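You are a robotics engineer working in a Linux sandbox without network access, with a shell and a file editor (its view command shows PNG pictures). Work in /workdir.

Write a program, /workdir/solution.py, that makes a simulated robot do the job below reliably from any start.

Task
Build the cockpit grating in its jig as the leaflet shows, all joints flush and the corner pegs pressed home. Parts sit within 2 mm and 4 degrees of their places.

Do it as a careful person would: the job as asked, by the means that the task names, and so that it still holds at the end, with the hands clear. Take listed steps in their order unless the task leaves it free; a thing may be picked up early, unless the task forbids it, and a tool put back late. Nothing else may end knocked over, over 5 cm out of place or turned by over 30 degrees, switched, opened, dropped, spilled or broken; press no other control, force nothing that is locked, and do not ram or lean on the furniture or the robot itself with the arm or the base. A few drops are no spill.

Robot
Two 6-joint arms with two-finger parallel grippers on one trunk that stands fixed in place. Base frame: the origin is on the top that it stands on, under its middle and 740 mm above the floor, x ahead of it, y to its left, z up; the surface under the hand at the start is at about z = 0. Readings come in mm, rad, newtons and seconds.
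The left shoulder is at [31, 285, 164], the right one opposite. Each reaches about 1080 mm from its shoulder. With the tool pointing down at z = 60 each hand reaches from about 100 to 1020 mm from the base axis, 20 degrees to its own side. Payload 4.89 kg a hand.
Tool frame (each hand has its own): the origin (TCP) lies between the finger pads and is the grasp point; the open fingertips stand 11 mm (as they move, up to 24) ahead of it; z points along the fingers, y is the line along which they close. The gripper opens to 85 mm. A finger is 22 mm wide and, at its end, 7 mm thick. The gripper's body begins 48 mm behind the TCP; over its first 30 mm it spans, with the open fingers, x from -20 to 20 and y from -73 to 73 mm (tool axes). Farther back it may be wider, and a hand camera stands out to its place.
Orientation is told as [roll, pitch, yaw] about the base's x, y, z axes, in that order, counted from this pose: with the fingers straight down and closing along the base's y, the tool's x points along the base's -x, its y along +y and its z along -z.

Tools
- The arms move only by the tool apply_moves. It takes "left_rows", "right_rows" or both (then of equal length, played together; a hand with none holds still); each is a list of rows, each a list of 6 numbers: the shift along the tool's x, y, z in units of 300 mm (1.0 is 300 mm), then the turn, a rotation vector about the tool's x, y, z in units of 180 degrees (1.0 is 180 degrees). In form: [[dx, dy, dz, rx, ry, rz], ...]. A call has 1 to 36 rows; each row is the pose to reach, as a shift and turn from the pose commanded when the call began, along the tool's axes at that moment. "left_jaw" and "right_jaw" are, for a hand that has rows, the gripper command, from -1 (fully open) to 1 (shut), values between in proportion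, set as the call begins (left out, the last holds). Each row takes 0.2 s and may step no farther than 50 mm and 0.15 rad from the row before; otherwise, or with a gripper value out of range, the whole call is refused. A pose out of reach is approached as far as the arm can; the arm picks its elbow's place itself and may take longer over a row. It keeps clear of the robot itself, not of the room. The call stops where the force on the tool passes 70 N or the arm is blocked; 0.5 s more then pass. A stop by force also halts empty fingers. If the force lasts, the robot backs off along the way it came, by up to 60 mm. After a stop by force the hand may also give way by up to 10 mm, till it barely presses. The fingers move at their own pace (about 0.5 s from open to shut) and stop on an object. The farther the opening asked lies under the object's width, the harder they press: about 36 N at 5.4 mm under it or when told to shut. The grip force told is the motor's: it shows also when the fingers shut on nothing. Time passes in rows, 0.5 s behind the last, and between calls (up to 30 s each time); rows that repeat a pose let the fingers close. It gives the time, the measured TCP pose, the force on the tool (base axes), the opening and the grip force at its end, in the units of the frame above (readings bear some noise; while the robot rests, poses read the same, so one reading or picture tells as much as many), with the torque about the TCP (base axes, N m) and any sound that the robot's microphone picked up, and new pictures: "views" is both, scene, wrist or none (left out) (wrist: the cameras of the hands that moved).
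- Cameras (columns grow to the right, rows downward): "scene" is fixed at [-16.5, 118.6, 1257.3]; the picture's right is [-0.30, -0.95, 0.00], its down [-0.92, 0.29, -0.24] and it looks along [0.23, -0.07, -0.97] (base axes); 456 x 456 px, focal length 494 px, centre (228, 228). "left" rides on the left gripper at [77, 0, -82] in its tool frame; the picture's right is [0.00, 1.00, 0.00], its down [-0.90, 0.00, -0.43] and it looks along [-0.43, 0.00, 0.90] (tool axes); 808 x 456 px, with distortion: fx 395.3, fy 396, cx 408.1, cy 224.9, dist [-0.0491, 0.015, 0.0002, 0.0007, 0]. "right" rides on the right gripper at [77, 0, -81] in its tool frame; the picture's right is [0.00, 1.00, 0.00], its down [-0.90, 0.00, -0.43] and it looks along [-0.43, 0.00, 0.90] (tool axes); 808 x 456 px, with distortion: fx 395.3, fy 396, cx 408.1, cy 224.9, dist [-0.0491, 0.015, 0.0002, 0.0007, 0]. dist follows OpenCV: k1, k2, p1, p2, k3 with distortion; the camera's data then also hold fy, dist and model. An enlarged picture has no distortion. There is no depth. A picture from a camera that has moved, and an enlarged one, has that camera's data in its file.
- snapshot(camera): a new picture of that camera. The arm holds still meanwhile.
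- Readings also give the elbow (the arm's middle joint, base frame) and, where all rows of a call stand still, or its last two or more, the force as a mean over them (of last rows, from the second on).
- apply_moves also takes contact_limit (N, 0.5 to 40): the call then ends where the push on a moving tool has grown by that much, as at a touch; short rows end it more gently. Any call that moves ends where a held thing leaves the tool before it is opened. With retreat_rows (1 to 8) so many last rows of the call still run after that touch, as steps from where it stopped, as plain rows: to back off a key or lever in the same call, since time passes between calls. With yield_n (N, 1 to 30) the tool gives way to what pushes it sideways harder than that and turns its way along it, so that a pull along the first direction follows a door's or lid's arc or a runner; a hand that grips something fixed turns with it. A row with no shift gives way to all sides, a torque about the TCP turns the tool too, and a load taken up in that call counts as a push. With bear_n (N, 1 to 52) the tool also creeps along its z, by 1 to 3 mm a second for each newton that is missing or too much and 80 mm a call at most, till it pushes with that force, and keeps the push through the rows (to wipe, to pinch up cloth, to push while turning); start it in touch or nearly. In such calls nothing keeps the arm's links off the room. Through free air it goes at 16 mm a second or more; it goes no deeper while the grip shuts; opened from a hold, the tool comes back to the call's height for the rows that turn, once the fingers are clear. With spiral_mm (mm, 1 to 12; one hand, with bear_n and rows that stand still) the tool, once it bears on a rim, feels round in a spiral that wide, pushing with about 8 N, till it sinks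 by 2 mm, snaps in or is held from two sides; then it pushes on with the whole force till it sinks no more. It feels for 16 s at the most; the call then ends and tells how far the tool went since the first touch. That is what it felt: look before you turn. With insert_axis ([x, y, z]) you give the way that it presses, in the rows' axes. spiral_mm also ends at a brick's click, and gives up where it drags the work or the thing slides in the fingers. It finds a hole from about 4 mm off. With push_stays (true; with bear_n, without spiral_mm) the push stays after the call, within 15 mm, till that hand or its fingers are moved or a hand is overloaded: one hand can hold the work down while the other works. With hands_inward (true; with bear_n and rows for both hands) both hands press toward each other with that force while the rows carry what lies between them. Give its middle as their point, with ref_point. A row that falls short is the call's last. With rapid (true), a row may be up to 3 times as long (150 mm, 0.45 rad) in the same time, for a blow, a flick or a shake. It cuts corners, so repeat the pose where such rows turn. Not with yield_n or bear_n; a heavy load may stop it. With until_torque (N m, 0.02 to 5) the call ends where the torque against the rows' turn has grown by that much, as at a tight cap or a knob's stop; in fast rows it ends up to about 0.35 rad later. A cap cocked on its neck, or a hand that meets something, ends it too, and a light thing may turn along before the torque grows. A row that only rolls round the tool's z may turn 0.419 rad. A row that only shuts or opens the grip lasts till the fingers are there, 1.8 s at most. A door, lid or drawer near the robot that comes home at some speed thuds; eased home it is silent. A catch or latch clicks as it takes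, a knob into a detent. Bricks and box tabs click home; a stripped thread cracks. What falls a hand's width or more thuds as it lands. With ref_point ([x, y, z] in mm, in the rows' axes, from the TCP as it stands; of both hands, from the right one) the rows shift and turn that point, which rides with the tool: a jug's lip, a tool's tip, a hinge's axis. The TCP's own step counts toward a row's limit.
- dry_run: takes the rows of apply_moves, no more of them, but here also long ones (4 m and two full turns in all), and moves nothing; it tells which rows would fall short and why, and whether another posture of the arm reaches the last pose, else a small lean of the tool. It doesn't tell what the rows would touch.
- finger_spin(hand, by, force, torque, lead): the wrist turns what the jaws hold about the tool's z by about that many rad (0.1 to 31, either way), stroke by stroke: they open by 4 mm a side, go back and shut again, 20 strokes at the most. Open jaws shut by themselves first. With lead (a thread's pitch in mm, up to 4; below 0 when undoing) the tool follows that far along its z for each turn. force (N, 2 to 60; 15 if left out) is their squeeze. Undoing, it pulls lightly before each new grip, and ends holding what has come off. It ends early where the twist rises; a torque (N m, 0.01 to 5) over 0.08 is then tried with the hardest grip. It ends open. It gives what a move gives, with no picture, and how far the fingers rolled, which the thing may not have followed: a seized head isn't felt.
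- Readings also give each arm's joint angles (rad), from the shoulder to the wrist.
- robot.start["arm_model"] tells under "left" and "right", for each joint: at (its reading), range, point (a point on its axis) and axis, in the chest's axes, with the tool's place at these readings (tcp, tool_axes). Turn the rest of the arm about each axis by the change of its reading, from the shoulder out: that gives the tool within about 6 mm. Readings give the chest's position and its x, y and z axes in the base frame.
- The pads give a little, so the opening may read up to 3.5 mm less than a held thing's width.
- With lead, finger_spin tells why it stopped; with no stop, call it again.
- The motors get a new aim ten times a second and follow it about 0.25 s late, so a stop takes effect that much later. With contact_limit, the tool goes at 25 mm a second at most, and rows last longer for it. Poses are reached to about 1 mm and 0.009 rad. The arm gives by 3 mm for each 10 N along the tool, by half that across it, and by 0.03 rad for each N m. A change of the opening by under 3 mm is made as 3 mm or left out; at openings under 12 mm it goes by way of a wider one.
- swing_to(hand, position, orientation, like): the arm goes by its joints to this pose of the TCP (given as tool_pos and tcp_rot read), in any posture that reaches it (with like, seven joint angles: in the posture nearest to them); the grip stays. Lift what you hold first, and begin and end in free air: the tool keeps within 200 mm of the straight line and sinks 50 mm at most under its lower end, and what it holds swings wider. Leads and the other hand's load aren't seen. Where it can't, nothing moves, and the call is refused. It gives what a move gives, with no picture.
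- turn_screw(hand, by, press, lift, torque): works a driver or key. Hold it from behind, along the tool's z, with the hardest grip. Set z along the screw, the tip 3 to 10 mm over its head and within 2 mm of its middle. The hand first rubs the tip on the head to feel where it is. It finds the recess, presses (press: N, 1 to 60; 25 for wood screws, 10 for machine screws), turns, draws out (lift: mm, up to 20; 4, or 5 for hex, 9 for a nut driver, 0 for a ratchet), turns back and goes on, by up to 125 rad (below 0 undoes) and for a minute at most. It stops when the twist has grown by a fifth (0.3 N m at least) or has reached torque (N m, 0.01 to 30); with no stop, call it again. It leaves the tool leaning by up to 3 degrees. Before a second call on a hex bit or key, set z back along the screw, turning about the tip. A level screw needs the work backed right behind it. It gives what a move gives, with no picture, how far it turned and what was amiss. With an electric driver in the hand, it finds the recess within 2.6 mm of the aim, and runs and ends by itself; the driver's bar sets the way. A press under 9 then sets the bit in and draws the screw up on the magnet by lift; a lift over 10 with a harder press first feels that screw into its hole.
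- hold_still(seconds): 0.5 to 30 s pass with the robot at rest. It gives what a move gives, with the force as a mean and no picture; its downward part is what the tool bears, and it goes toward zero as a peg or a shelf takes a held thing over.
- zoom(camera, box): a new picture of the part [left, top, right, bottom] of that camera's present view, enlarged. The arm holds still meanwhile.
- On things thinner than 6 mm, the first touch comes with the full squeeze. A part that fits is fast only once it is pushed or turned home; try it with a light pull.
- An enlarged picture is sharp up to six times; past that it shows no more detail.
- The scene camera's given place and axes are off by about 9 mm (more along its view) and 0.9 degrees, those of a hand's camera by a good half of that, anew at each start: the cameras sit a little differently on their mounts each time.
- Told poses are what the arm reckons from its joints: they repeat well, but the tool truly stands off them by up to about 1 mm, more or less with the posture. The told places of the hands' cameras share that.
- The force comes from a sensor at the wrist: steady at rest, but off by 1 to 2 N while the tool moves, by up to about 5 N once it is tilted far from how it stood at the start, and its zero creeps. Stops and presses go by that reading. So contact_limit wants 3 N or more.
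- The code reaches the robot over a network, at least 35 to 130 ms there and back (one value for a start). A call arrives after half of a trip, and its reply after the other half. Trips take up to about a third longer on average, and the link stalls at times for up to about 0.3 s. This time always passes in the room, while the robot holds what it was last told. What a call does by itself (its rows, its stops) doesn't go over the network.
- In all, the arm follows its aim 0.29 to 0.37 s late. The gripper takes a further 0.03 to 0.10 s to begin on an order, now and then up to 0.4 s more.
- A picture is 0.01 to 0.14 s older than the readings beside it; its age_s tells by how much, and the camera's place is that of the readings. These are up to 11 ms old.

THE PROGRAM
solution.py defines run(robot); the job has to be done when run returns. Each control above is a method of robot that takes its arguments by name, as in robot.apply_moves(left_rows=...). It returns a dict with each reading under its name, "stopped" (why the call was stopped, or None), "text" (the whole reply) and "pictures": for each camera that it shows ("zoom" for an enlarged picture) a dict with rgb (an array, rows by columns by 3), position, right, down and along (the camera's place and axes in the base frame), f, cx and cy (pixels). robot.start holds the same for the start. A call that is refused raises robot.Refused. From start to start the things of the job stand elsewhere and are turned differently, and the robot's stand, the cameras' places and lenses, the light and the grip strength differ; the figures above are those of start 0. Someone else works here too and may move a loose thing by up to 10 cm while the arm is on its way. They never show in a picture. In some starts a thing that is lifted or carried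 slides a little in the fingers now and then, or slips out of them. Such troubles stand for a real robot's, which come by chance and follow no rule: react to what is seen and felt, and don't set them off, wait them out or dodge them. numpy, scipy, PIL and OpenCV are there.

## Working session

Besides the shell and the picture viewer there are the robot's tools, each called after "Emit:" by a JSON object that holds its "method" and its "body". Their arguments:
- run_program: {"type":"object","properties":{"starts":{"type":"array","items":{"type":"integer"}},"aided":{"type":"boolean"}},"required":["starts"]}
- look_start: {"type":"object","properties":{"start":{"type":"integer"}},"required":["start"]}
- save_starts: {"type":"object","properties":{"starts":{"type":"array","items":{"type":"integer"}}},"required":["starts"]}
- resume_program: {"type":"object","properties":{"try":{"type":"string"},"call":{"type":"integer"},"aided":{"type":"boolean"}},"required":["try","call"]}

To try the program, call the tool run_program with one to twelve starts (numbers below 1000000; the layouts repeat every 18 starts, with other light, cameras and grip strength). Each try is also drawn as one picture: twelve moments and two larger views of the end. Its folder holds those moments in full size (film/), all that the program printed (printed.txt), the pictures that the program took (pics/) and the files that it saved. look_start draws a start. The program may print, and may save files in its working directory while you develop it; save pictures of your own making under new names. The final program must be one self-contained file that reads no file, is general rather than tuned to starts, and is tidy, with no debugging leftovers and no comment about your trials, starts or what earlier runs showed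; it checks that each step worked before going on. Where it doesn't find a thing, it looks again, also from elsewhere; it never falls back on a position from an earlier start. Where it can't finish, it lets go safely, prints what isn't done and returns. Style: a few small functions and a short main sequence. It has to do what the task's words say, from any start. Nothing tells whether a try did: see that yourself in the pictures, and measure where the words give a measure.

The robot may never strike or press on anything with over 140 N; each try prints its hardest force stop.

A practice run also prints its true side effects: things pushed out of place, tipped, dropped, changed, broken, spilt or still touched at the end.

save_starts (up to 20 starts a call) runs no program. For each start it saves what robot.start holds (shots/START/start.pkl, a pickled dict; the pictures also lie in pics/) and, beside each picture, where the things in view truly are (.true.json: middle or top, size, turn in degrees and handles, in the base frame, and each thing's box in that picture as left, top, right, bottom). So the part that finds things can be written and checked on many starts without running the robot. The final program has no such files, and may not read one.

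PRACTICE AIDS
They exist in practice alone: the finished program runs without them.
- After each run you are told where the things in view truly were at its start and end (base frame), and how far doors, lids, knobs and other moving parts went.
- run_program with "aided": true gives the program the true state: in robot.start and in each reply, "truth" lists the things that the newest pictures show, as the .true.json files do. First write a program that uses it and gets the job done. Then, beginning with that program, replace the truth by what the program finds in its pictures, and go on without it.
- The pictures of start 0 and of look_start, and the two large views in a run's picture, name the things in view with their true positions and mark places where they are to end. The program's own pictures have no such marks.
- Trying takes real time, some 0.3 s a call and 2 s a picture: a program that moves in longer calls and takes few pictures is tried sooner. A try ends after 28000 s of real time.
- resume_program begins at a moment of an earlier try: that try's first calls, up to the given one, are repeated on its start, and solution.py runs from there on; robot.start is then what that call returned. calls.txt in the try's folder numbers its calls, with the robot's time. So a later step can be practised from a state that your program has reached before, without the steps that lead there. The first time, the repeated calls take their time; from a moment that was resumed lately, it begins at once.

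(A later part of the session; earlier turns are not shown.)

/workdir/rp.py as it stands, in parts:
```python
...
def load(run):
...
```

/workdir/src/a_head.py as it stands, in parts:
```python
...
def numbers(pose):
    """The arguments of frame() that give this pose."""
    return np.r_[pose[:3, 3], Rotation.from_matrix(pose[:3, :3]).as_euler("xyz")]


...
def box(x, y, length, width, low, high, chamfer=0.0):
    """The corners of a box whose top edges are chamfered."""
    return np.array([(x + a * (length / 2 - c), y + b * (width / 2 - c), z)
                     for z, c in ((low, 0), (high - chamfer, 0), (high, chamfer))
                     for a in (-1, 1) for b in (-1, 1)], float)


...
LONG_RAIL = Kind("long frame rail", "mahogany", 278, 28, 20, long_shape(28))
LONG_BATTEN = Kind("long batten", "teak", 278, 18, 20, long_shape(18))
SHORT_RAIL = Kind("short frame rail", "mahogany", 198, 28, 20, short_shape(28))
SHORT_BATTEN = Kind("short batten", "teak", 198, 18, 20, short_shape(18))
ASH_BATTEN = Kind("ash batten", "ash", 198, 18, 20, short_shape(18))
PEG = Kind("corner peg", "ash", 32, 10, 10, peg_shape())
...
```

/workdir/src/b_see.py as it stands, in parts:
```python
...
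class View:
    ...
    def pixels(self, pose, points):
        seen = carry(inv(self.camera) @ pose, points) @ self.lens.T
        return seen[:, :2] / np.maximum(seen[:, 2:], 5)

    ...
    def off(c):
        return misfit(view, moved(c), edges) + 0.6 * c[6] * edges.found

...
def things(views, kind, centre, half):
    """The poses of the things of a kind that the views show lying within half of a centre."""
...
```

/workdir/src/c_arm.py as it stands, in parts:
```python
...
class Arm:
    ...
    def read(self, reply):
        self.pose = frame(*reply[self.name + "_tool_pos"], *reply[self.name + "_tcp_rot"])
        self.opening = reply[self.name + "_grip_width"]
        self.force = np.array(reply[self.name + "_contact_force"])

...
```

View /workdir/tmp/a.png

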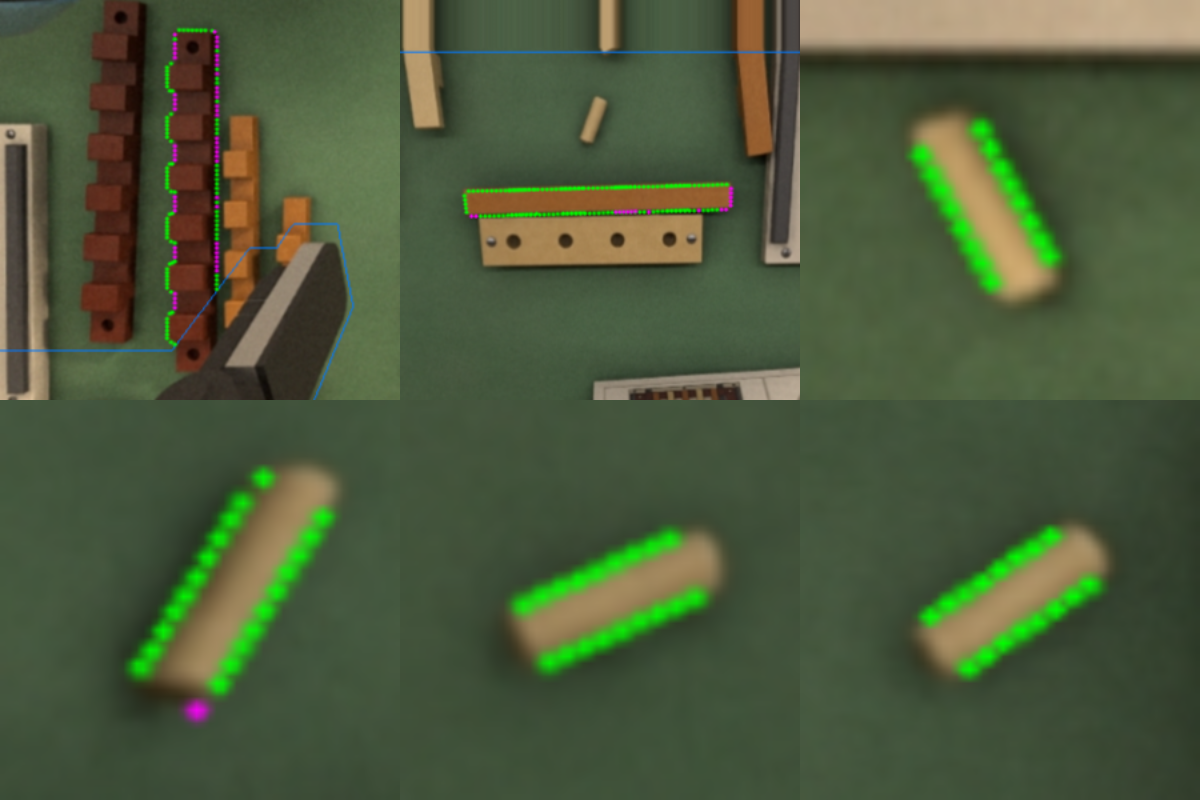

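```bash
cd /workdir && cat mk.sh && wc -l src/*.py && cat src/a_head.py src/b_see.py
```

```text
#!/bin/bash
# mk.sh [extra files]: solution.py = src/[a-m]_*.py + extras
cd /workdir; cat src/[a-m]_*.py "$@" > solution.py; python3 -m py_compile solution.py
   80 src/a_head.py
  221 src/b_see.py
  100 src/c_arm.py
   60 src/d_set.py
   23 src/dev.py
   79 src/x_exp.py
  563 total
"""Builds the cockpit grating in its jig.

Poses are 4 x 4 matrices in mm. A hand's frame has its origin at the TCP, z up the fingers and
x away from the camera. A part's frame has its origin under its middle and x along it. The jig's
frame lies on the middle of its plate, with x along the long parts.
"""
from collections import namedtuple

import cv2
import numpy as np
from numpy.linalg import inv, norm
from scipy.optimize import least_squares
from scipy.spatial.transform import Rotation


class Trouble(Exception):
    """A step did not work."""


# ---------------------------------------------------------------- geometry

def frame(x=0.0, y=0.0, z=0.0, roll=0.0, pitch=0.0, yaw=0.0):
    pose = np.eye(4)
    pose[:3, :3] = Rotation.from_euler("xyz", [roll, pitch, yaw]).as_matrix()
    pose[:3, 3] = x, y, z
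    return pose


def numbers(pose):
    """The arguments of frame() that give this pose."""
    return np.r_[pose[:3, 3], Rotation.from_matrix(pose[:3, :3]).as_euler("xyz")]


def carry(pose, points):
    return np.asarray(points, float) @ pose[:3, :3].T + pose[:3, 3]


def box(x, y, length, width, low, high, chamfer=0.0):
    """The corners of a box whose top edges are chamfered."""
    return np.array([(x + a * (length / 2 - c), y + b * (width / 2 - c), z)
                     for z, c in ((low, 0), (high - chamfer, 0), (high, chamfer))
                     for a in (-1, 1) for b in (-1, 1)], float)


def long_shape(width):
    teeth = [box(x, 0, 21.4, width, 10, 20, 0.8) for x in range(-100, 101, 40)]
    return [box(0, 0, 278, width, 0, 10)] + teeth


def short_shape(width):
    teeth = [box(0 + x, 0, 21.4, width, 0, 10) for x in range(-60, 61, 40)]
    return [box(0, 0, 198, width, 10, 20)] + teeth


def peg_shape():
    turn = np.linspace(0, 2 * np.pi, 24, endpoint=False)
    return [np.array([(x, r * np.cos(a), 5 + r * np.sin(a))
                      for x, r in ((-16, 4), (-15, 5), (15, 5), (16, 4)) for a in turn])]


# ---------------------------------------------------------------- the kit

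Kind = namedtuple("Kind", "name colour length width height shape")
LONG_RAIL = Kind("long frame rail", "mahogany", 278, 28, 20, long_shape(28))
LONG_BATTEN = Kind("long batten", "teak", 278, 18, 20, long_shape(18))
SHORT_RAIL = Kind("short frame rail", "mahogany", 198, 28, 20, short_shape(28))
SHORT_BATTEN = Kind("short batten", "teak", 198, 18, 20, short_shape(18))
ASH_BATTEN = Kind("ash batten", "ash", 198, 18, 20, short_shape(18))
PEG = Kind("corner peg", "ash", 32, 10, 10, peg_shape())

PLATE_TOP = 15.0
JIG = Kind("jig", "white", 309, 229, 2 * PLATE_TOP,
           [box(a * 100, b * y, 18, size, 0, 6.7, 1.5) for a in (-1, 1) for b in (-1, 1)
            for y, size in ((20, 21.25), (60, 21.25), (105.6, 12.4))]
           + [box(a * 145.6, 0, 12.4, 198, 0, 7, 2) for a in (-1, 1)])

# log(red / green) and log(green / blue), counted from those of the mat
COLOURS = {"mat": (0.0, 0.0), "white": (0.32, -0.20), "ash": (0.41, 0.04),
           "teak": (0.69, 0.37), "mahogany": (0.86, -0.05)}


# ---------------------------------------------------------------- seeing

class View:
    """One picture of a hand's camera, freed of distortion."""

    def __init__(self, arm, picture):
        self.arm, self.hand, self.opening = arm, arm.pose, arm.opening
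        self.lens = np.array([[picture["f"], 0, picture["cx"]],
                              [0, picture.get("fy", picture["f"]), picture["cy"]], [0, 0, 1]])
        rgb = picture["rgb"].astype(np.float32)
        if "dist" in picture:
            rgb = cv2.undistort(rgb, self.lens, np.asarray(picture["dist"], float))
        self.told = frame(*picture["position"])
        axes = np.c_[picture["right"], picture["down"], picture["along"]]
        self.told[:3, :3] = Rotation.from_matrix(axes).as_matrix()
        rgb = cv2.GaussianBlur(rgb, (0, 0), 0.6)
        self.light = rgb.mean(axis=2)
        self.tint = -np.diff(np.log(rgb + 4), axis=2)

    @property
    def camera(self):
        return self.told @ self.arm.mount_error

    def pixels(self, pose, points):
        seen = carry(inv(self.camera) @ pose, points) @ self.lens.T
        return seen[:, :2] / np.maximum(seen[:, 2:], 5)

    def cover(self, pose, shape):
        """The pixels that a shape at this pose covers."""
        mask = np.zeros(self.light.shape, np.uint8)
        for corners in shape:
            hull = cv2.convexHull(np.int32(np.round(self.pixels(pose, corners) * 16)))
            cv2.fillConvexPoly(mask, hull, 1, shift=4)
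        return mask > 0

    def clear(self):
        """The pixels that the hand's own fingers leave free."""
        inner, tip = self.opening / 2 - 1, -reach_of_tips(self.opening)
        fingers = [box(0, side * (inner + thick / 2), wide, thick, tip + low, tip + high)
                   for side in (-1, 1)
                   for wide, thick, low, high in ((25, 10, -1, 12), (25, 16, 8, 45), (34, 45, 40, 60))]
        mask = ~self.cover(self.hand, fingers)
        mask[:4] = mask[-4:] = mask[:, :4] = mask[:, -4:] = False
        return mask

    def likeness(self, colour):
        """1 where a pixel has this colour, falling to 0 at any other known one."""
        if colour == "dark":
            return 1 - self.light / np.percentile(self.light, 90)
        own = np.float32(COLOURS[colour])
        off = self.tint - self.arm.mat_tint - own
        others = [np.float32(c) - own for name, c in COLOURS.items() if name != colour]
        return np.clip(1 - np.max([off @ c / (c @ c) for c in others], axis=0), 0, 1)


def sample(image, pixels):
    grid = np.float32(pixels).reshape(len(pixels), -1, 2)
    return cv2.remap(np.float32(image), grid, None, cv2.INTER_LINEAR).reshape(pixels.shape[:-1])


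def outline(view, shape, pose, clear):
    """Points on the visible outline of a shape, and its outward normals in the picture."""
    points, normals = [np.zeros((0, 3))], [np.zeros((0, 2))]
    for corners in shape:
        pixels = view.pixels(pose, corners)
        ring = cv2.convexHull(np.float32(pixels), returnPoints=False).ravel()
        for a, b in zip(ring, np.roll(ring, -1)):
            along = pixels[b] - pixels[a]
            count = min(int(norm(along) / 3.5 + 0.5), 80)
            if count:
                share = (np.arange(count)[:, None] + 1) / (count + 1)
                points.append(corners[a] + share * (corners[b] - corners[a]))
                normals.append(np.tile([along[1], -along[0]] / norm(along), (count, 1)))
    points, normals = np.concatenate(points), np.concatenate(normals)
    if not len(points):
        return points, normals
    pixels = view.pixels(pose, points)
    keep = sample(clear, pixels) > 0.9
    keep &= sample(view.cover(pose, shape), pixels + 2.5 * normals) < 0.1
    return points[keep], normals[keep]


Edges = namedtuple("Edges", "points normals pixels found")


def find_edges(view, shape, pose, likeness, clear, reach):
    """Where the picture's likeness drops, within reach pixels of the shape's outline."""
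    points, normals = outline(view, shape, pose, clear)
    if not len(points):
        return Edges(points, normals, normals, np.zeros(0, bool))
    pixels, span = view.pixels(pose, points), max(6, int(reach))
    steps = np.arange(-4 * reach - 2 * span, 4 * reach + 2 * span + 1) / 4
    line = pixels[:, None] + steps[None, :, None] * normals[:, None]
    beside = normals[:, None, ::-1] * [1, -1]
    total = np.cumsum(np.mean([sample(likeness, line + k * beside) for k in (-1, 0, 1)], 0), 1)
    drop = (2 * total[:, span:-span] - total[:, :-2 * span] - total[:, 2 * span:]) / span
    steps = steps[span:-span] + 1 / 8
    drop *= sample(clear, line)[:, span:-span]
    best = np.argmax(drop * (1 - 0.3 * np.abs(steps) / reach), axis=1)
    peak = drop[np.arange(len(best)), best]
    weight = np.clip(drop - 0.5 * peak[:, None], 0, None) + 1e-9
    weight *= np.abs(steps - steps[best, None]) <= span / 4
    shift = weight @ steps / weight.sum(axis=1)
    found = (peak > 0.1) & (np.abs(shift) <= reach)
    return Edges(points, normals, pixels + shift[:, None] * normals, found)


def misfit(view, pose, edges):
    """How far the found edges lie from the outline, in pixels."""
    off = ((view.pixels(pose, edges.points) - edges.pixels) * edges.normals).sum(axis=1)
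    return np.where(edges.found, off, 0)


def fit(view, kind, pose, spread, reaches, colour=None, hidden=False):
    """Moves a pose, by about the spread, till the kind's outline lies on the picture's edges.

    Gives the pose, the outline's points and, for each of them, whether an edge lies there.
    """
    likeness, clear = view.likeness(colour or kind.colour), view.clear() & ~np.bool_(hidden)
    change = np.zeros(7)  # in units of the spread; the last one lets the outline swell

    def moved(c):
        return pose @ frame(*c[:6] * spread)

    def off(c):
        return misfit(view, moved(c), edges) + 0.6 * c[6] * edges.found

    for reach in reaches:
        edges = find_edges(view, kind.shape, moved(change), likeness, clear, reach)
        slope = np.array([off(change + 0.01 * d) - off(change) for d in np.eye(7)]).T / 0.01
        for scale in (reach, reach / 3, reach / 5, reach / 5):
            error = off(change)
            weighted = slope.T * 2 / (1 + (error / scale) ** 2)
            change -= np.linalg.solve(weighted @ slope + np.eye(7), weighted @ error + change)
    return moved(change), edges.points, edges.found & (np.abs(off(change)) < 1.5)


def plan_view(views, colour, corner, size, cell):
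    """A map of a colour in the plane z = 0 of the pose corner, from the steepest view of each
    cell; rows run along y. Cells that no view shows are NaN."""
    plan, steepest = np.full(size[::-1], np.nan, np.float32), np.zeros(size[::-1])
    x, y = np.meshgrid(np.arange(size[0]) * cell, np.arange(size[1]) * cell)
    cells = np.c_[x.ravel(), y.ravel(), np.zeros(x.size)]
    for view in views:
        pixels = view.pixels(corner, cells).reshape(*x.shape, 2)
        eye = (inv(corner) @ view.camera)[:3, 3]
        steep = eye[2] / np.hypot(np.hypot(x - eye[0], y - eye[1]), eye[2])
        better = (sample(view.clear(), pixels) > 0.9) & (steep > np.maximum(steepest, 0.6))
        plan[better] = sample(view.likeness(colour), pixels)[better]
        steepest[better] = steep[better]
    return plan


def search(views, kind, centre, half):
    """Likely poses of things of a kind within half (x, y) of a centre, the best first."""
    cell = 1.0 if kind is PEG else 2.0
    corner = frame(centre[0] - half[0], centre[1] - half[1], kind.height / 2)
    size = int(2 * half[0] / cell), int(2 * half[1] / cell)
    mask = np.float32(plan_view(views, kind.colour, corner, size, cell) > 0.5)
    count, labels, stats, _ = cv2.connectedComponentsWithStats(np.uint8(mask))
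    found = []
    for left, top, wide, high, area in stats[1:]:
        if area * cell ** 2 > 0.6 * kind.length * kind.width:
            middle = np.array([left + wide / 2, top + high / 2])
            found += [(score, corner @ frame(*place * cell, -kind.height / 2, yaw=yaw))
                      for score, place, yaw in bars(mask, middle, np.hypot(wide, high), kind, cell)]
    poses = []
    for score, pose in sorted(found, key=lambda f: -f[0]):
        offsets = [np.abs((inv(other) @ pose)[:2, 3]) for other in poses]
        if not any(x < kind.length / 2 and y < kind.width for x, y in offsets):
            poses.append(pose)
    return poses


def bars(mask, middle, extent, kind, cell):
    """Rectangles of a kind's size that a mask fills and does not run past: score, place, yaw."""
    def mean(image, length, width):
        return cv2.blur(image, (int(length / cell) | 1, int(width / cell) | 1))

    margin = 3 + kind.height / 5
    side = int(extent + 4 * margin / cell)
    ends, sides = (int((size / 2 + margin + 2) / cell) for size in (kind.length, kind.width))
    for yaw in np.radians(np.arange(-90, 90, 10 if kind is PEG else 2)):
        turn = frame(yaw=yaw)[:2, :2]
        warp = np.c_[turn, middle - turn @ [side / 2, side / 2]]
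        turned = cv2.warpAffine(mask, warp, (side, side), flags=cv2.WARP_INVERSE_MAP | 1)
        across, along = mean(turned, 5, kind.width), mean(turned, kind.length, 5)
        score = (mean(turned, kind.length, kind.width)
                 - 0.5 * np.maximum(np.roll(across, ends, 1), np.roll(across, -ends, 1))
                 - 0.3 * (np.roll(along, sides, 0) + np.roll(along, -sides, 0)))
        if score.max() > 0.62:
            score = mean(score, 5, 5)
            peaks = (score > 0.6) & (score == cv2.dilate(score, np.ones((9, 9))))
            for row, column in np.argwhere(peaks):
                yield score[row, column], warp @ [column, row, 1], yaw


ON_THE_MAT = np.array([4, 4, 0, 0, 0, 0.06])


def agrees(kind, points, on_edge):
    """Whether an outline lies on edges: both its sides, and the one or two ends in view."""
    at_end = np.abs(points[:, 0]) > kind.length / 2 - 0.01 - (kind is PEG)
    ends = [on_edge[at_end & (points[:, 0] * sign > 0)] for sign in (-1, 1)]
    sides = [on_edge[~at_end & (points[:, 1] * sign > 0)] for sign in (-1, 1)]
    shares = [end.mean() for end in ends if len(end)]
    return bool(shares) and min(shares) >= 0.5 and all(len(s) and s.mean() > 0.5 for s in sides)


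def things(views, kind, centre, half):
    """The poses of the things of a kind that the views show lying within half of a centre."""
    poses = []
    for guess in search(views, kind, centre, half):
        near = sorted(views, key=lambda v: norm((v.camera - guess)[:2, 3]))[:3]
        view = max(near, key=lambda v: len(outline(v, kind.shape, guess, v.clear())[0]))
        pose, points, on_edge = fit(view, kind, guess, ON_THE_MAT, (6, 4, 2))
        if agrees(kind, points, on_edge):
            poses.append(pose)
    return poses
```

```bash
cd /workdir && cat src/c_arm.py src/d_set.py src/x_exp.py src/dev.py rp.py
```

```text
# ---------------------------------------------------------------- moving

DOWN = 0.44  # the hand's pitch at which its camera looks straight down
CAMERA = np.array([-77.0, 0.0, 82.0])
WIDE = 85.0


def reach_of_tips(opening):
    """How far the fingertips stand ahead of the TCP."""
    return float(np.interp(opening, [0, 20, 30, 40, 60, 85], [24.1, 24.1, 23.6, 22.6, 19, 10.8]))


def above(pose, height):
    return frame(z=height) @ pose


def camera_at(x, y, z, pitch=DOWN, yaw=0.0):
    """The pose of a hand whose camera is at this place."""
    return frame(x, y, z, 0, pitch, yaw) @ frame(*-CAMERA)


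class Arm:
    def __init__(self, robot, name):
        self.robot, self.name = robot, name
        self.base = np.array(robot.start["arm_model"][name]["point"][0][:2])
        self.side = np.sign(self.base[1])
        self.read(robot.start)
        self.aim = self.pose
        self.mount_error, self.mat_tint, self.jig = np.eye(4), None, None

    def read(self, reply):
        self.pose = frame(*reply[self.name + "_tool_pos"], *reply[self.name + "_tcp_rot"])
        self.opening = reply[self.name + "_grip_width"]
        self.force = np.array(reply[self.name + "_contact_force"])

    def path(self, goals, step):
        """Poses from the present aim through the goals, a row apart."""
        poses, here = [], numbers(self.aim)
        for goal in map(numbers, goals):
            count = int(max(norm((goal - here)[:3]) / step, norm((goal - here)[3:]) / 0.11)) + 1
            poses += [frame(*p) for p in np.linspace(here, goal, count + 1)[1:]]
            here = goal
        return poses

    def rows(self, poses):
        steps = [inv(self.aim) @ pose for pose in poses]
        flip = np.array([-1, 1, -1])
        return {self.name + "_rows": [
            [*map(float, flip * s[:3, 3] / 300),
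             *map(float, flip * Rotation.from_matrix(s[:3, :3]).as_rotvec() / np.pi)]
            for s in steps]}

    def move(self, *goals, step=45, opening=None, **options):
        """Goes through the goals. Gives why it stopped on the way, or None."""
        poses = self.path(goals or [self.aim], step)
        poses += poses[-1:] * 2
        if opening is not None:
            options[self.name + "_jaw"] = float(np.clip(1 - opening / 42.6, -1, 1))
        while poses:
            leg, poses = poses[:24], poses[24:]
            reply = self.robot.apply_moves(**self.rows(leg), **options)
            self.read(reply)
            if reply["stopped"] or "bear_n" in options:
                self.aim = self.pose
                return reply["stopped"]
            self.aim = leg[-1] @ frame(*0.25 * numbers(inv(leg[-1]) @ self.pose))
            if norm((self.pose - leg[-1])[:3, 3]) > 6:
                self.aim = self.pose
                return "it fell short"
        return None

    def go(self, *goals, **options):
        """A move through free air."""
        stopped = self.move(*goals, **options)
        if stopped:
            raise Trouble(f"the {self.name} arm was stopped: {stopped}")

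    def trim(self, goal):
        """Goes to a goal as closely as the arm's steps allow."""
        self.go(goal)
        for _ in range(3):
            off = numbers(goal) - numbers(self.pose)
            off *= np.abs(off) > [0.6, 0.6, 0.7, 0.006, 0.006, 0.005]
            if not off.any():
                break
            self.go(frame(*numbers(self.aim) + off))

    def sink(self, depth, force=5):
        """Goes straight down till it touches. Gives whether it did."""
        return bool(self.move(above(self.aim, -depth), step=4, contact_limit=force))

    def look(self, *goals, **options):
        if goals:
            self.go(*goals, **options)
        return View(self, self.robot.snapshot(camera=self.name)["pictures"][self.name])

    def park(self):
        self.go(camera_at(330, self.side * 680, 400), opening=WIDE)


# ---------------------------------------------------------------- getting to know the bench

def survey(arms):
    """Pictures of the whole bench. Both arms end parked."""
    views = []
    for arm in arms:
        for x, y, pitch in ((450, 200, 0.15), (290, 200, DOWN), (290, 600, DOWN), (450, 600, 0.15)):
            views.append(arm.look(camera_at(x, arm.side * y, 430, pitch), opening=WIDE))
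        arm.park()
    return views


def mat_tint(views):
    """The commonest tint among the greenish ones."""
    tints = np.concatenate([view.tint[::4, ::4][view.light[::4, ::4] > 40] for view in views])
    return np.median(tints[(tints[:, 0] < np.percentile(tints[:, 0], 40)) & (tints[:, 1] > 0)], 0)


def upright(jig):
    """The jig's pose with its x toward the robot's left."""
    return jig if jig[1, 0] > 0 else jig @ frame(yaw=np.pi)


def calibrate(arm, guess):
    """Finds the jig, and how the camera truly sits on the hand, from views all round."""
    x, y = guess[:2, 3]
    views = [arm.look(camera_at(x + 30, y, 340))]
    for pose in search(views, JIG, (x, y), (230, 230))[:1]:
        guess = upright(pose) @ frame(z=PLATE_TOP)
    spread = np.array([5, 5, 5, 0.01, 0.01, 0.02])
    sights = []
    for yaw, pitch, back, z in ((None, 0, 0, 0), (1.57, 0.1, 100, 260), (0, -0.3, 210, 200),
                                (-1.57, 0.1, 100, 260)):
        if yaw is not None:
            views.append(arm.look(camera_at(x - back * np.cos(yaw), y - back * np.sin(yaw), z,
                                            pitch, yaw)))
        view = views[-1]
        pose, _, on_edge = fit(view, JIG, guess, spread, (14, 10, 6, 3, 2, 2), "dark")
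        print(arm.name, len(on_edge), on_edge.mean(), numbers(pose).round(3))
        if on_edge.sum() > 60 and on_edge.mean() > 0.6:
            sights.append((view.told, inv(view.camera) @ pose))
            guess = guess if len(sights) > 1 else pose
    if len(sights) < 3:
        raise Trouble("the jig is not seen well enough")

    def poses(v):
        return frame(*v[:6]), frame(*v[6:9], yaw=v[9])

    def disagreement(v):
        error, jig = poses(v)
        offs = [numbers(inv(jig) @ told @ error @ seen) for told, seen in sights]
        return np.r_[(np.array(offs) * [1, 1, 1, 150, 150, 300]).ravel(), v[8] - PLATE_TOP]

    result = least_squares(disagreement, np.r_[np.zeros(6), numbers(guess)[[0, 1, 2, 5]]])
    print(result.x.round(4), np.abs(result.fun).max())
    if np.abs(result.fun).max() > 1.5:
        raise Trouble("the views of the jig do not agree")
    arm.mount_error, arm.jig = poses(result.x)


def P(*a): print(*[numbers(x).round(3) if isinstance(x, np.ndarray) and x.shape == (4, 4) else x for x in a])
FLIP = frame(yaw=np.pi)
def take(arm, kind, part):
    view = arm.look(camera_at(max(part[0, 3], 290), part[1, 3], 400), opening=WIDE)
    part = min(things([view], kind, part[:2, 3], (260, 260)), key=lambda p: norm((p - part)[:2, 3]))
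    if part[0, 0] < 0: part = part @ FLIP
    tips = 13.5 if kind.length < 200 else 3
    held = frame(kind.length / 2 + (inv(view.hand) @ view.camera)[0, 3] + 2, 0, -tips - reach_of_tips(kind.width))
    grip = part @ inv(held)
    view = arm.look(above(grip, 120), above(grip, 40), opening=kind.width + 8)
    p2, pts, ok = fit(view, kind, part, ON_THE_MAT, (12, 6, 3, 2))
    P('hover', inv(part) @ p2, ok.mean().round(2), agrees(kind, pts, ok))
    part = p2; grip = part @ inv(held)
    arm.trim(above(grip, 22 - tips + 3))
    t = arm.sink(arm.pose[2, 3] - grip[2, 3], 6)
    held = inv(arm.pose) @ part
    arm.move(opening=0); arm.move()
    P('grip', t, held, arm.opening, arm.force)
    held = frame(held[0, 3], 0, held[2, 3])
    arm.go(above(arm.aim, 48), step=25)
    return held

def put(arm, kind, slot, held):
    part = arm.pose @ held
    if (slot[:3, 0] @ part[:3, 0]) < 0: slot = slot @ FLIP
    corridor = part.copy(); corridor[0, 3] = arm.jig[0, 3]
    over = slot @ frame(-12 if kind.length < 200 else 0, 0, 24)
    view = arm.look(corridor @ inv(held), above(over, 9) @ inv(held), over @ inv(held), step=35)
    part, pts, ok = fit(view, kind, arm.pose @ held, np.array([5, 0.7, 1, 0.005, 0.03, 0.01]), (30, 12, 5, 3, 2))
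    P('inhand', inv(held) @ inv(arm.pose) @ part, ok.mean().round(2), agrees(kind, pts, ok))
    hid = view.cover(part, kind.shape)
    for k, s in DONE: hid |= view.cover(arm.jig @ s, k.shape)
    j, pts, ok = fit(view, JIG, arm.jig, np.array([1, 1, 0.3, 0.001, 0.001, 0.003]), (6, 3, 2), 'dark', cv2.dilate(np.uint8(hid), np.ones((9, 9))))
    P('jig', inv(slot) @ j @ inv(arm.jig) @ slot, len(ok), ok.sum())
    held = inv(arm.pose) @ part
    goal = slot @ inv(held)
    arm.go(above(goal, 24))
    arm.trim(above(goal, 13 if kind.length < 200 else 10))
    P('above', inv(slot) @ arm.pose @ held)
    t = arm.sink(14)
    P('sunk', t, inv(slot) @ arm.pose @ held, arm.force)
    arm.move(opening=kind.width + 7)
    arm.go(above(arm.aim, 35))
    arm.look()
    arm.go(opening=0)
    for x in ((20, -100, 100) if kind.length > 200 else (0, -75, 75)):
        top = slot @ frame(x, 0, 20 + 24.1)
        arm.go(above(top, 14))
        t = arm.sink(20); z = arm.pose[2, 3] - top[2, 3]
        t = arm.sink(12, 20)
        P('press', x, round(z, 1), round(arm.pose[2, 3] - top[2, 3], 1), arm.force)
        arm.go(above(top, 14))
    arm.go(above(top, 100))
DONE = []
def run(robot):
    arms = [Arm(robot, "left"), Arm(robot, "right")]
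    for arm in arms:
        arm.go(frame(min(arm.pose[0, 3], 500), arm.side * max(arm.side * arm.pose[1, 3], 100), 330))
    arms[1].park()
    views = survey(arms)
    for arm in arms:
        arm.mat_tint = mat_tint([v for v in views if v.arm is arm])
    jigs = search(views, JIG, (380, 0), (300, 600))
    for arm in arms:
        calibrate(arm, upright(jigs[0]) @ frame(z=PLATE_TOP))
        arm.park()
    H = np.pi / 2
    for kind, slots in ((LONG_RAIL, [frame(0, y) for y in (-85, 85)]), (LONG_BATTEN, [frame(0, y) for y in (-40, 0, 40)]),
                        (SHORT_RAIL, [frame(x, yaw=H) for x in (125, -125)]), (SHORT_BATTEN, [frame(x, yaw=H) for x in (80, 0, -80)]),
                        (ASH_BATTEN, [frame(x, yaw=H) for x in (40, -40)])):
        found = things(views, kind, (360, 0), (400, 950))
        P(kind.name, [(numbers(p)[[0, 1, 5]] * [1, 1, 57.3]).round().astype(int).tolist() for p in found])
        arm = arms[kind.length < 200]
        if kind is SHORT_RAIL: arms[0].park()
        for slot, part in zip(slots, found):
            put(arm, kind, arm.jig @ slot, take(arm, kind, part))
            DONE.append((kind, slot))
    arm.look(camera_at(*arm.jig[:2, 3] + [30, 0], 300), opening=WIDE)

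import pickle as _pk, time as _tm
np.set_printoptions(suppress=True, precision=3, linewidth=170)
LOG = []
_vi = View.__init__
def _init(self, arm, picture):
    _vi(self, arm, picture)
    import sys
    self.no = len(LOG)
    who = [sys._getframe(k).f_code.co_name for k in (2, 3)]
    LOG.append(dict(pic=picture, name=arm.name, hand=arm.pose, opening=arm.opening, who=who, arm=arm,
                    jig=arm.jig, err=arm.mount_error))
View.__init__ = _init
_run = run
def run(robot):
    t = _tm.time()
    try:
        _run(robot)
    finally:
        for e in LOG:
            a = e.pop('arm'); e.update(mount_error=a.mount_error, mat_tint=a.mat_tint, jig=a.jig, base=a.base)
        _pk.dump(LOG, open('log.pkl', 'wb'))
        print('real', round(_tm.time() - t), 'pics', len(LOG))
import pickle, glob, types, numpy as np, cv2, sys
from PIL import Image
exec(''.join(open(f).read() for f in sorted(glob.glob('/workdir/src/[a-m]_*.py'))))
np.set_printoptions(suppress=True, precision=3, linewidth=170)
def load(run):
    d=glob.glob(f'/workdir/runs/{run:03d}_*')[0]
    L=pickle.load(open(d+'/log.pkl','rb')); arms={}; V=[]
    for e in L:
        a=arms.setdefault(e['name'],types.SimpleNamespace(name=e['name'],mount_error=e['mount_error'],mat_tint=e['mat_tint'],jig=e['jig'],base=e['base']))
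        a.pose,a.opening=e['hand'],e['opening']
        v=View(a,e['pic']); v.who=e['who']; v.e=e
        p=e['pic']; v.rgb=cv2.undistort(p['rgb'],v.lens,np.asarray(p['dist'],float)) if 'dist' in p else p['rgb']; V.append(v)
    return V
def draw(v,fits=(),mask=True):
    im=v.rgb.copy()
    if mask:
        c,_=cv2.findContours(np.uint8(v.clear()),cv2.RETR_LIST,cv2.CHAIN_APPROX_NONE); cv2.drawContours(im,c,-1,(0,120,255),1)
    for pose,pts,ok in fits:
        if len(pts):
            for u,o in zip(v.pixels(pose,pts),ok): cv2.circle(im,(int(u[0]*16),int(u[1]*16)),14,(0,255,0) if o else (255,0,255),-1,cv2.LINE_AA,4)
    return im
def mont(ims,name='tmp/a.png',c=2,s=1):
    ims=[cv2.resize(i if i.ndim==3 else np.dstack([i]*3),None,fx=s,fy=s,interpolation=cv2.INTER_AREA) for i in ims]
    h=max(i.shape[0] for i in ims); w=max(i.shape[1] for i in ims)
    W=Image.new('RGB',(w*c,h*((len(ims)+c-1)//c)))
    for k,im in enumerate(ims): W.paste(Image.fromarray(np.uint8(np.clip(im,0,255))),(w*(k%c),h*(k//c)))
    W.save(name)
```

View /workdir/start0/pics/000_scene.png

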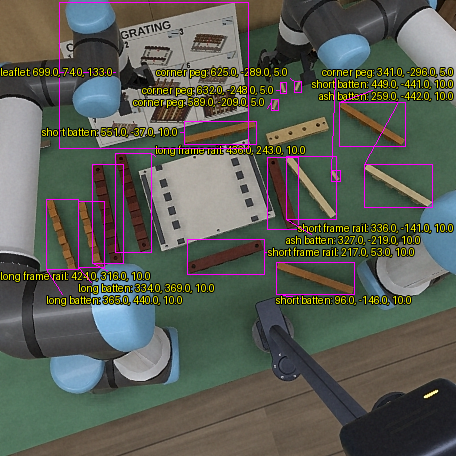

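```bash
cd /workdir && ls runs runs/009_start14 tmp | head -120; cat t.py; cat runs/009_start14/printed.txt | head -60
```

```text
runs:
002_start4
003_start0
004_start0
005_start0
006_start0
009_start14

runs/009_start14:
calls.txt
film
film.png
log.pkl
pics
printed.txt
solution.py

tmp:
a.png
b.png
cal0.pkl
m0.png
m1.png
m2.png
from rp import *
V=load(9)[:8]
ims=[]
for kind,ii in ((LONG_RAIL,[0]), (SHORT_BATTEN,[0]), (PEG,[2,3,4,5])):
    G=search(V,kind,(360,0),(400,950))
    for i in ii:
        g=G[i]
        near = sorted(V, key=lambda v: norm((v.camera - g)[:2, 3]))[:3]
        view = max(near, key=lambda v: len(outline(v, kind.shape, g, v.clear())[0]))
        pose,pts,ok=fit(view,kind,g,ON_THE_MAT,(6,4,2))
        print(kind.name,V.index(view),(numbers(pose)[[0,1,5]]*[1,1,57.3]).round(1),len(ok),ok.mean().round(2),agrees(kind,pts,ok))
        if kind is PEG and i==2: print(np.c_[pts,ok].round(1).tolist())
        u=view.pixels(pose,[[0,0,0]])[0]; r=150 if kind is not PEG else 30
        ims.append(cv2.resize(cv2.getRectSubPix(draw(view,[(pose,pts,ok)]),(2*r,2*r),tuple(u)),(400,400)))
mont(ims,c=3)
[-0.2    0.386]
[-0.232  0.323]
[array([395.  ,  48.  ,   0.  ,   0.  ,   0.  ,   1.54])]
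left 455 0.7076923076923077 [397.728  43.589   1.852   0.004   0.011   1.569]
left 493 0.7383367139959433 [401.664  58.128   3.893  -0.011   0.001   1.564]
left 386 0.7694300518134715 [406.424  43.687   7.234   0.003   0.008   1.56 ]
left 489 0.5480572597137015 [388.59   43.436   3.214   0.011  -0.003   1.564]
[  3.296  -3.74  -13.323  -0.003   0.012  -0.001 394.96   50.751  15.118   1.57 ] 0.2802481181448324
touch 15.0 15.118334012741471
right 468 0.6987179487179487 [392.7    55.829  16.061   0.001   0.001   1.589]
right 504 0.6448412698412699 [388.479  49.78   15.675  -0.011  -0.003   1.586]
right 416 0.7427884615384616 [392.504  56.759  14.783   0.001   0.014   1.581]
right 433 0.7090069284064665 [399.979  52.17   15.367   0.012  -0.002   1.587]
[ -6.523   0.978   0.928  -0.      0.004   0.018 394.095  50.958  15.035   1.57 ] 0.5764589419683386
touch 15.100000000000001 15.03526551142518
long frame rail [[347, 331, 0], [315, 269, -2]]
long batten [[481, 409, -2], [411, 370, 0], [415, 564, 0]]
short frame rail [[174, 49, 20], [531, 186, -86]]
short batten [[460, -234, -90], [332, -126, 10], [367, -409, 2], [445, 410, -8], [454, 563, 4], [349, 368, 6], [553, 404, -14]]
ash batten [[270, -265, 28], [308, -356, 2], [667, 461, 84], [737, -564, 78]]
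corner peg [[478, -310, -90], [688, 643, 70], [537, -6, 20], [407, -236, -20], [468, -473, -60], [311, -458, -60], [270, -265, 60], [679, 541, -80], [489, -323, -10], [674, 636, -10], [744, 589, 20], [345, -226, 30], [482, -169, -60], [671, 488, 70], [745, -704, -30], [627, 106, 30], [191, -305, 70], [390, -360, 10], [212, -294, 70], [120, -419, -50], [354, -357, 60], [268, -357, 50], [321, -240, -10], [747, -537, -30], [674, 522, -60], [743, 876, 30], [213, -365, 70], [734, 548, -50], [79, -448, -80], [624, 84, 10], [744, -143, -20], [671, 435, 50], [253, -358, 40], [720, -417, 10], [663, -172, -30], [181, -303, -60], [670, 454, 60], [741, -505, -20], [336, -358, 50], [751, -113, -70], [627, 118, -40], [322, -357, 40], [226, -367, -10], [630, 71, -10], [741, -182, -20]]
real 41 pics 18
```

```bash
cd /workdir && python3 - <<'E'
import re
s=open('src/b_see.py').read()
old=s[s.index("        ring = cv2.convexHull(np.float32(pixels), returnPoints=False).ravel()"):s.index("            if count:")]
new='''        ring = cv2.convexHull(np.float32(pixels), returnPoints=False).ravel()
        sides = pixels[np.roll(ring, -1)] - pixels[ring]
        counts = np.diff(np.round(np.cumsum(norm(sides, axis=1)) / 3.5), prepend=0)
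        for a, b, along, count in zip(ring, np.roll(ring, -1), sides, np.int32(counts.clip(0, 80))):
'''
s=s.replace(old,new)
s=s.replace("(np.abs(off(change)) < 1.5)","(np.abs(off(change)) < 2.2)")
open('src/b_see.py','w').write(s)
s=open('src/a_head.py').read()
s=s.replace("box(0 + x,","box(x,")
open('src/a_head.py','w').write(s)
E
cat > t.py <<'E'
from rp import *
import time, json
V=load(9)[:8]
for kind in (LONG_RAIL,LONG_BATTEN,SHORT_RAIL,SHORT_BATTEN,ASH_BATTEN,PEG):
    t=time.time()
    F=things(V,kind,(360,0),(400,950))
    print(kind.name,[(numbers(p)[[0,1,5]]*[1,1,57.3]).round(1).tolist() for p in F],round(time.time()-t,1))
for f in sorted(glob.glob('shots/14/pics/*scene*.true.json')):
    T=json.load(open(f)); T=T if isinstance(T,list) else T.get('things',T)
    for x in T: print(x)
E
python3 t.py | cut -c1-250
```

```text
long frame rail [[342.3, 330.5, -0.4], [318.9, 267.9, -2.8]] 0.3
long batten [[479.0, 409.8, -1.5], [411.9, 370.9, 0.5], [419.8, 562.4, 0.4]] 0.4
short frame rail [[176.5, 51.0, 19.9], [530.5, 187.0, -85.0]] 0.3
short batten [[459.4, -232.4, -89.4], [331.1, -127.5, 9.0], [365.9, -408.5, 0.8]] 0.4
ash batten [[269.7, -263.9, 28.0], [308.2, -355.2, 1.2]] 0.6
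corner peg [[536.5, -5.5, 20.9], [403.1, -234.9, -22.9], [466.4, -472.8, -66.4], [311.1, -458.3, -57.6]] 1.7
{'name': 'long frame rail', 'centre': [319.0, 267.0, 10.0], 'size': [278.0, 28.0, 20.0], 'yaw': -3.0, 'tilt': 0, 'foot_top_z': [0.0, 20.0], 'box': [139, 219, 151, 316]}
{'name': 'long frame rail', 'centre': [343.0, 330.0, 10.0], 'size': [278.0, 28.0, 20.0], 'yaw': 0.0, 'tilt': 0, 'foot_top_z': [0.0, 20.0], 'box': [116, 214, 130, 309]}
{'name': 'long batten', 'centre': [412.0, 370.0, 10.0], 'size': [278.0, 18.0, 20.0], 'yaw': 0.0, 'tilt': 0, 'foot_top_z': [0.0, 20.0], 'box': [103, 193, 113, 286]}
{'name': 'long batten', 'centre': [480.0, 409.0, 10.0], 'size': [278.0, 18.0, 20.0], 'yaw': 179.0, 'tilt': 0, 'foot_top_z': [0.0, 20.0], 'box': [90, 173, 99, 264]}
{'name': 'long batten', 'centre': [419.0, 562.0, 10.0], 'size': [278.0, 18.0, 20.0], 'yaw': 0.0, 'tilt': 0, 'foot_top_z': [0.0, 20.0], 'box': [37, 213, 47, 290]}
{'name': 'short frame rail', 'centre': [530.0, 186.0, 10.0], 'size': [198.0, 28.0, 20.0], 'yaw': 95.0, 'tilt': 0, 'foot_top_z': [0.0, 20.0], 'box': [135, 184, 202, 204]}
{'name': 'short frame rail', 'centre': [177.0, 50.0, 10.0], 'size': [198.0, 28.0, 20.0], 'yaw': -160.0, 'tilt': 0, 'foot_top_z': [0.0, 20.0], 'box': [205, 275, 245, 344]}
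{'name': 'short batten', 'centre': [331.0, -129.0, 10.0], 'size': [198.0, 18.0, 20.0], 'yaw': 9.0, 'tilt': 0, 'foot_top_z': [0.0, 20.0], 'box': [269, 216, 294, 283]}
{'name': 'ash batten', 'centre': [271.0, -265.0, 10.0], 'size': [198.0, 18.0, 20.0], 'yaw': 28.0, 'tilt': 0, 'foot_top_z': [0.0, 20.0], 'box': [307, 236, 354, 296]}
{'name': 'short batten', 'centre': [459.0, -234.0, 10.0], 'size': [198.0, 18.0, 20.0], 'yaw': -89.0, 'tilt': 0, 'foot_top_z': [0.0, 20.0], 'box': [277, 198, 344, 211]}
{'name': 'ash batten', 'centre': [309.0, -356.0, 10.0], 'size': [198.0, 18.0, 20.0], 'yaw': 1.0, 'tilt': 0, 'foot_top_z': [0.0, 20.0], 'box': [350, 216, 370, 284]}
{'name': 'short batten', 'centre': [366.0, -409.0, 10.0], 'size': [198.0, 18.0, 20.0], 'yaw': 1.0, 'tilt': 0, 'foot_top_z': [0.0, 20.0], 'box': [364, 197, 384, 262]}
{'name': 'corner peg', 'centre': [404.0, -236.0, 5.0], 'size': [10.0, 10.0, 32.0], 'yaw': 67.0, 'tilt': 90, 'foot_top_z': [0.0, 10.0], 'box': [310, 217, 316, 228]}
{'name': 'corner peg', 'centre': [537.0, -7.0, 5.0], 'size': [10.0, 10.0, 32.0], 'yaw': 111.0, 'tilt': 90, 'foot_top_z': [0.0, 10.0], 'box': [229, 182, 236, 192]}
{'name': 'corner peg', 'centre': [467.0, -474.0, 5.0], 'size': [10.0, 10.0, 32.0], 'yaw': -159.0, 'tilt': 90, 'foot_top_z': [0.0, 10.0], 'box': [382, 193, 392, 200]}
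{'name': 'corner peg', 'centre': [312.0, -459.0, 5.0], 'size': [10.0, 10.0, 32.0], 'yaw': 33.0, 'tilt': 90, 'foot_top_z': [0.0, 10.0], 'box': [388, 242, 397, 251]}
```

```bash
cd /workdir && ./mk.sh src/x_exp.py src/dev.py && echo ok
```

```text
ok
```

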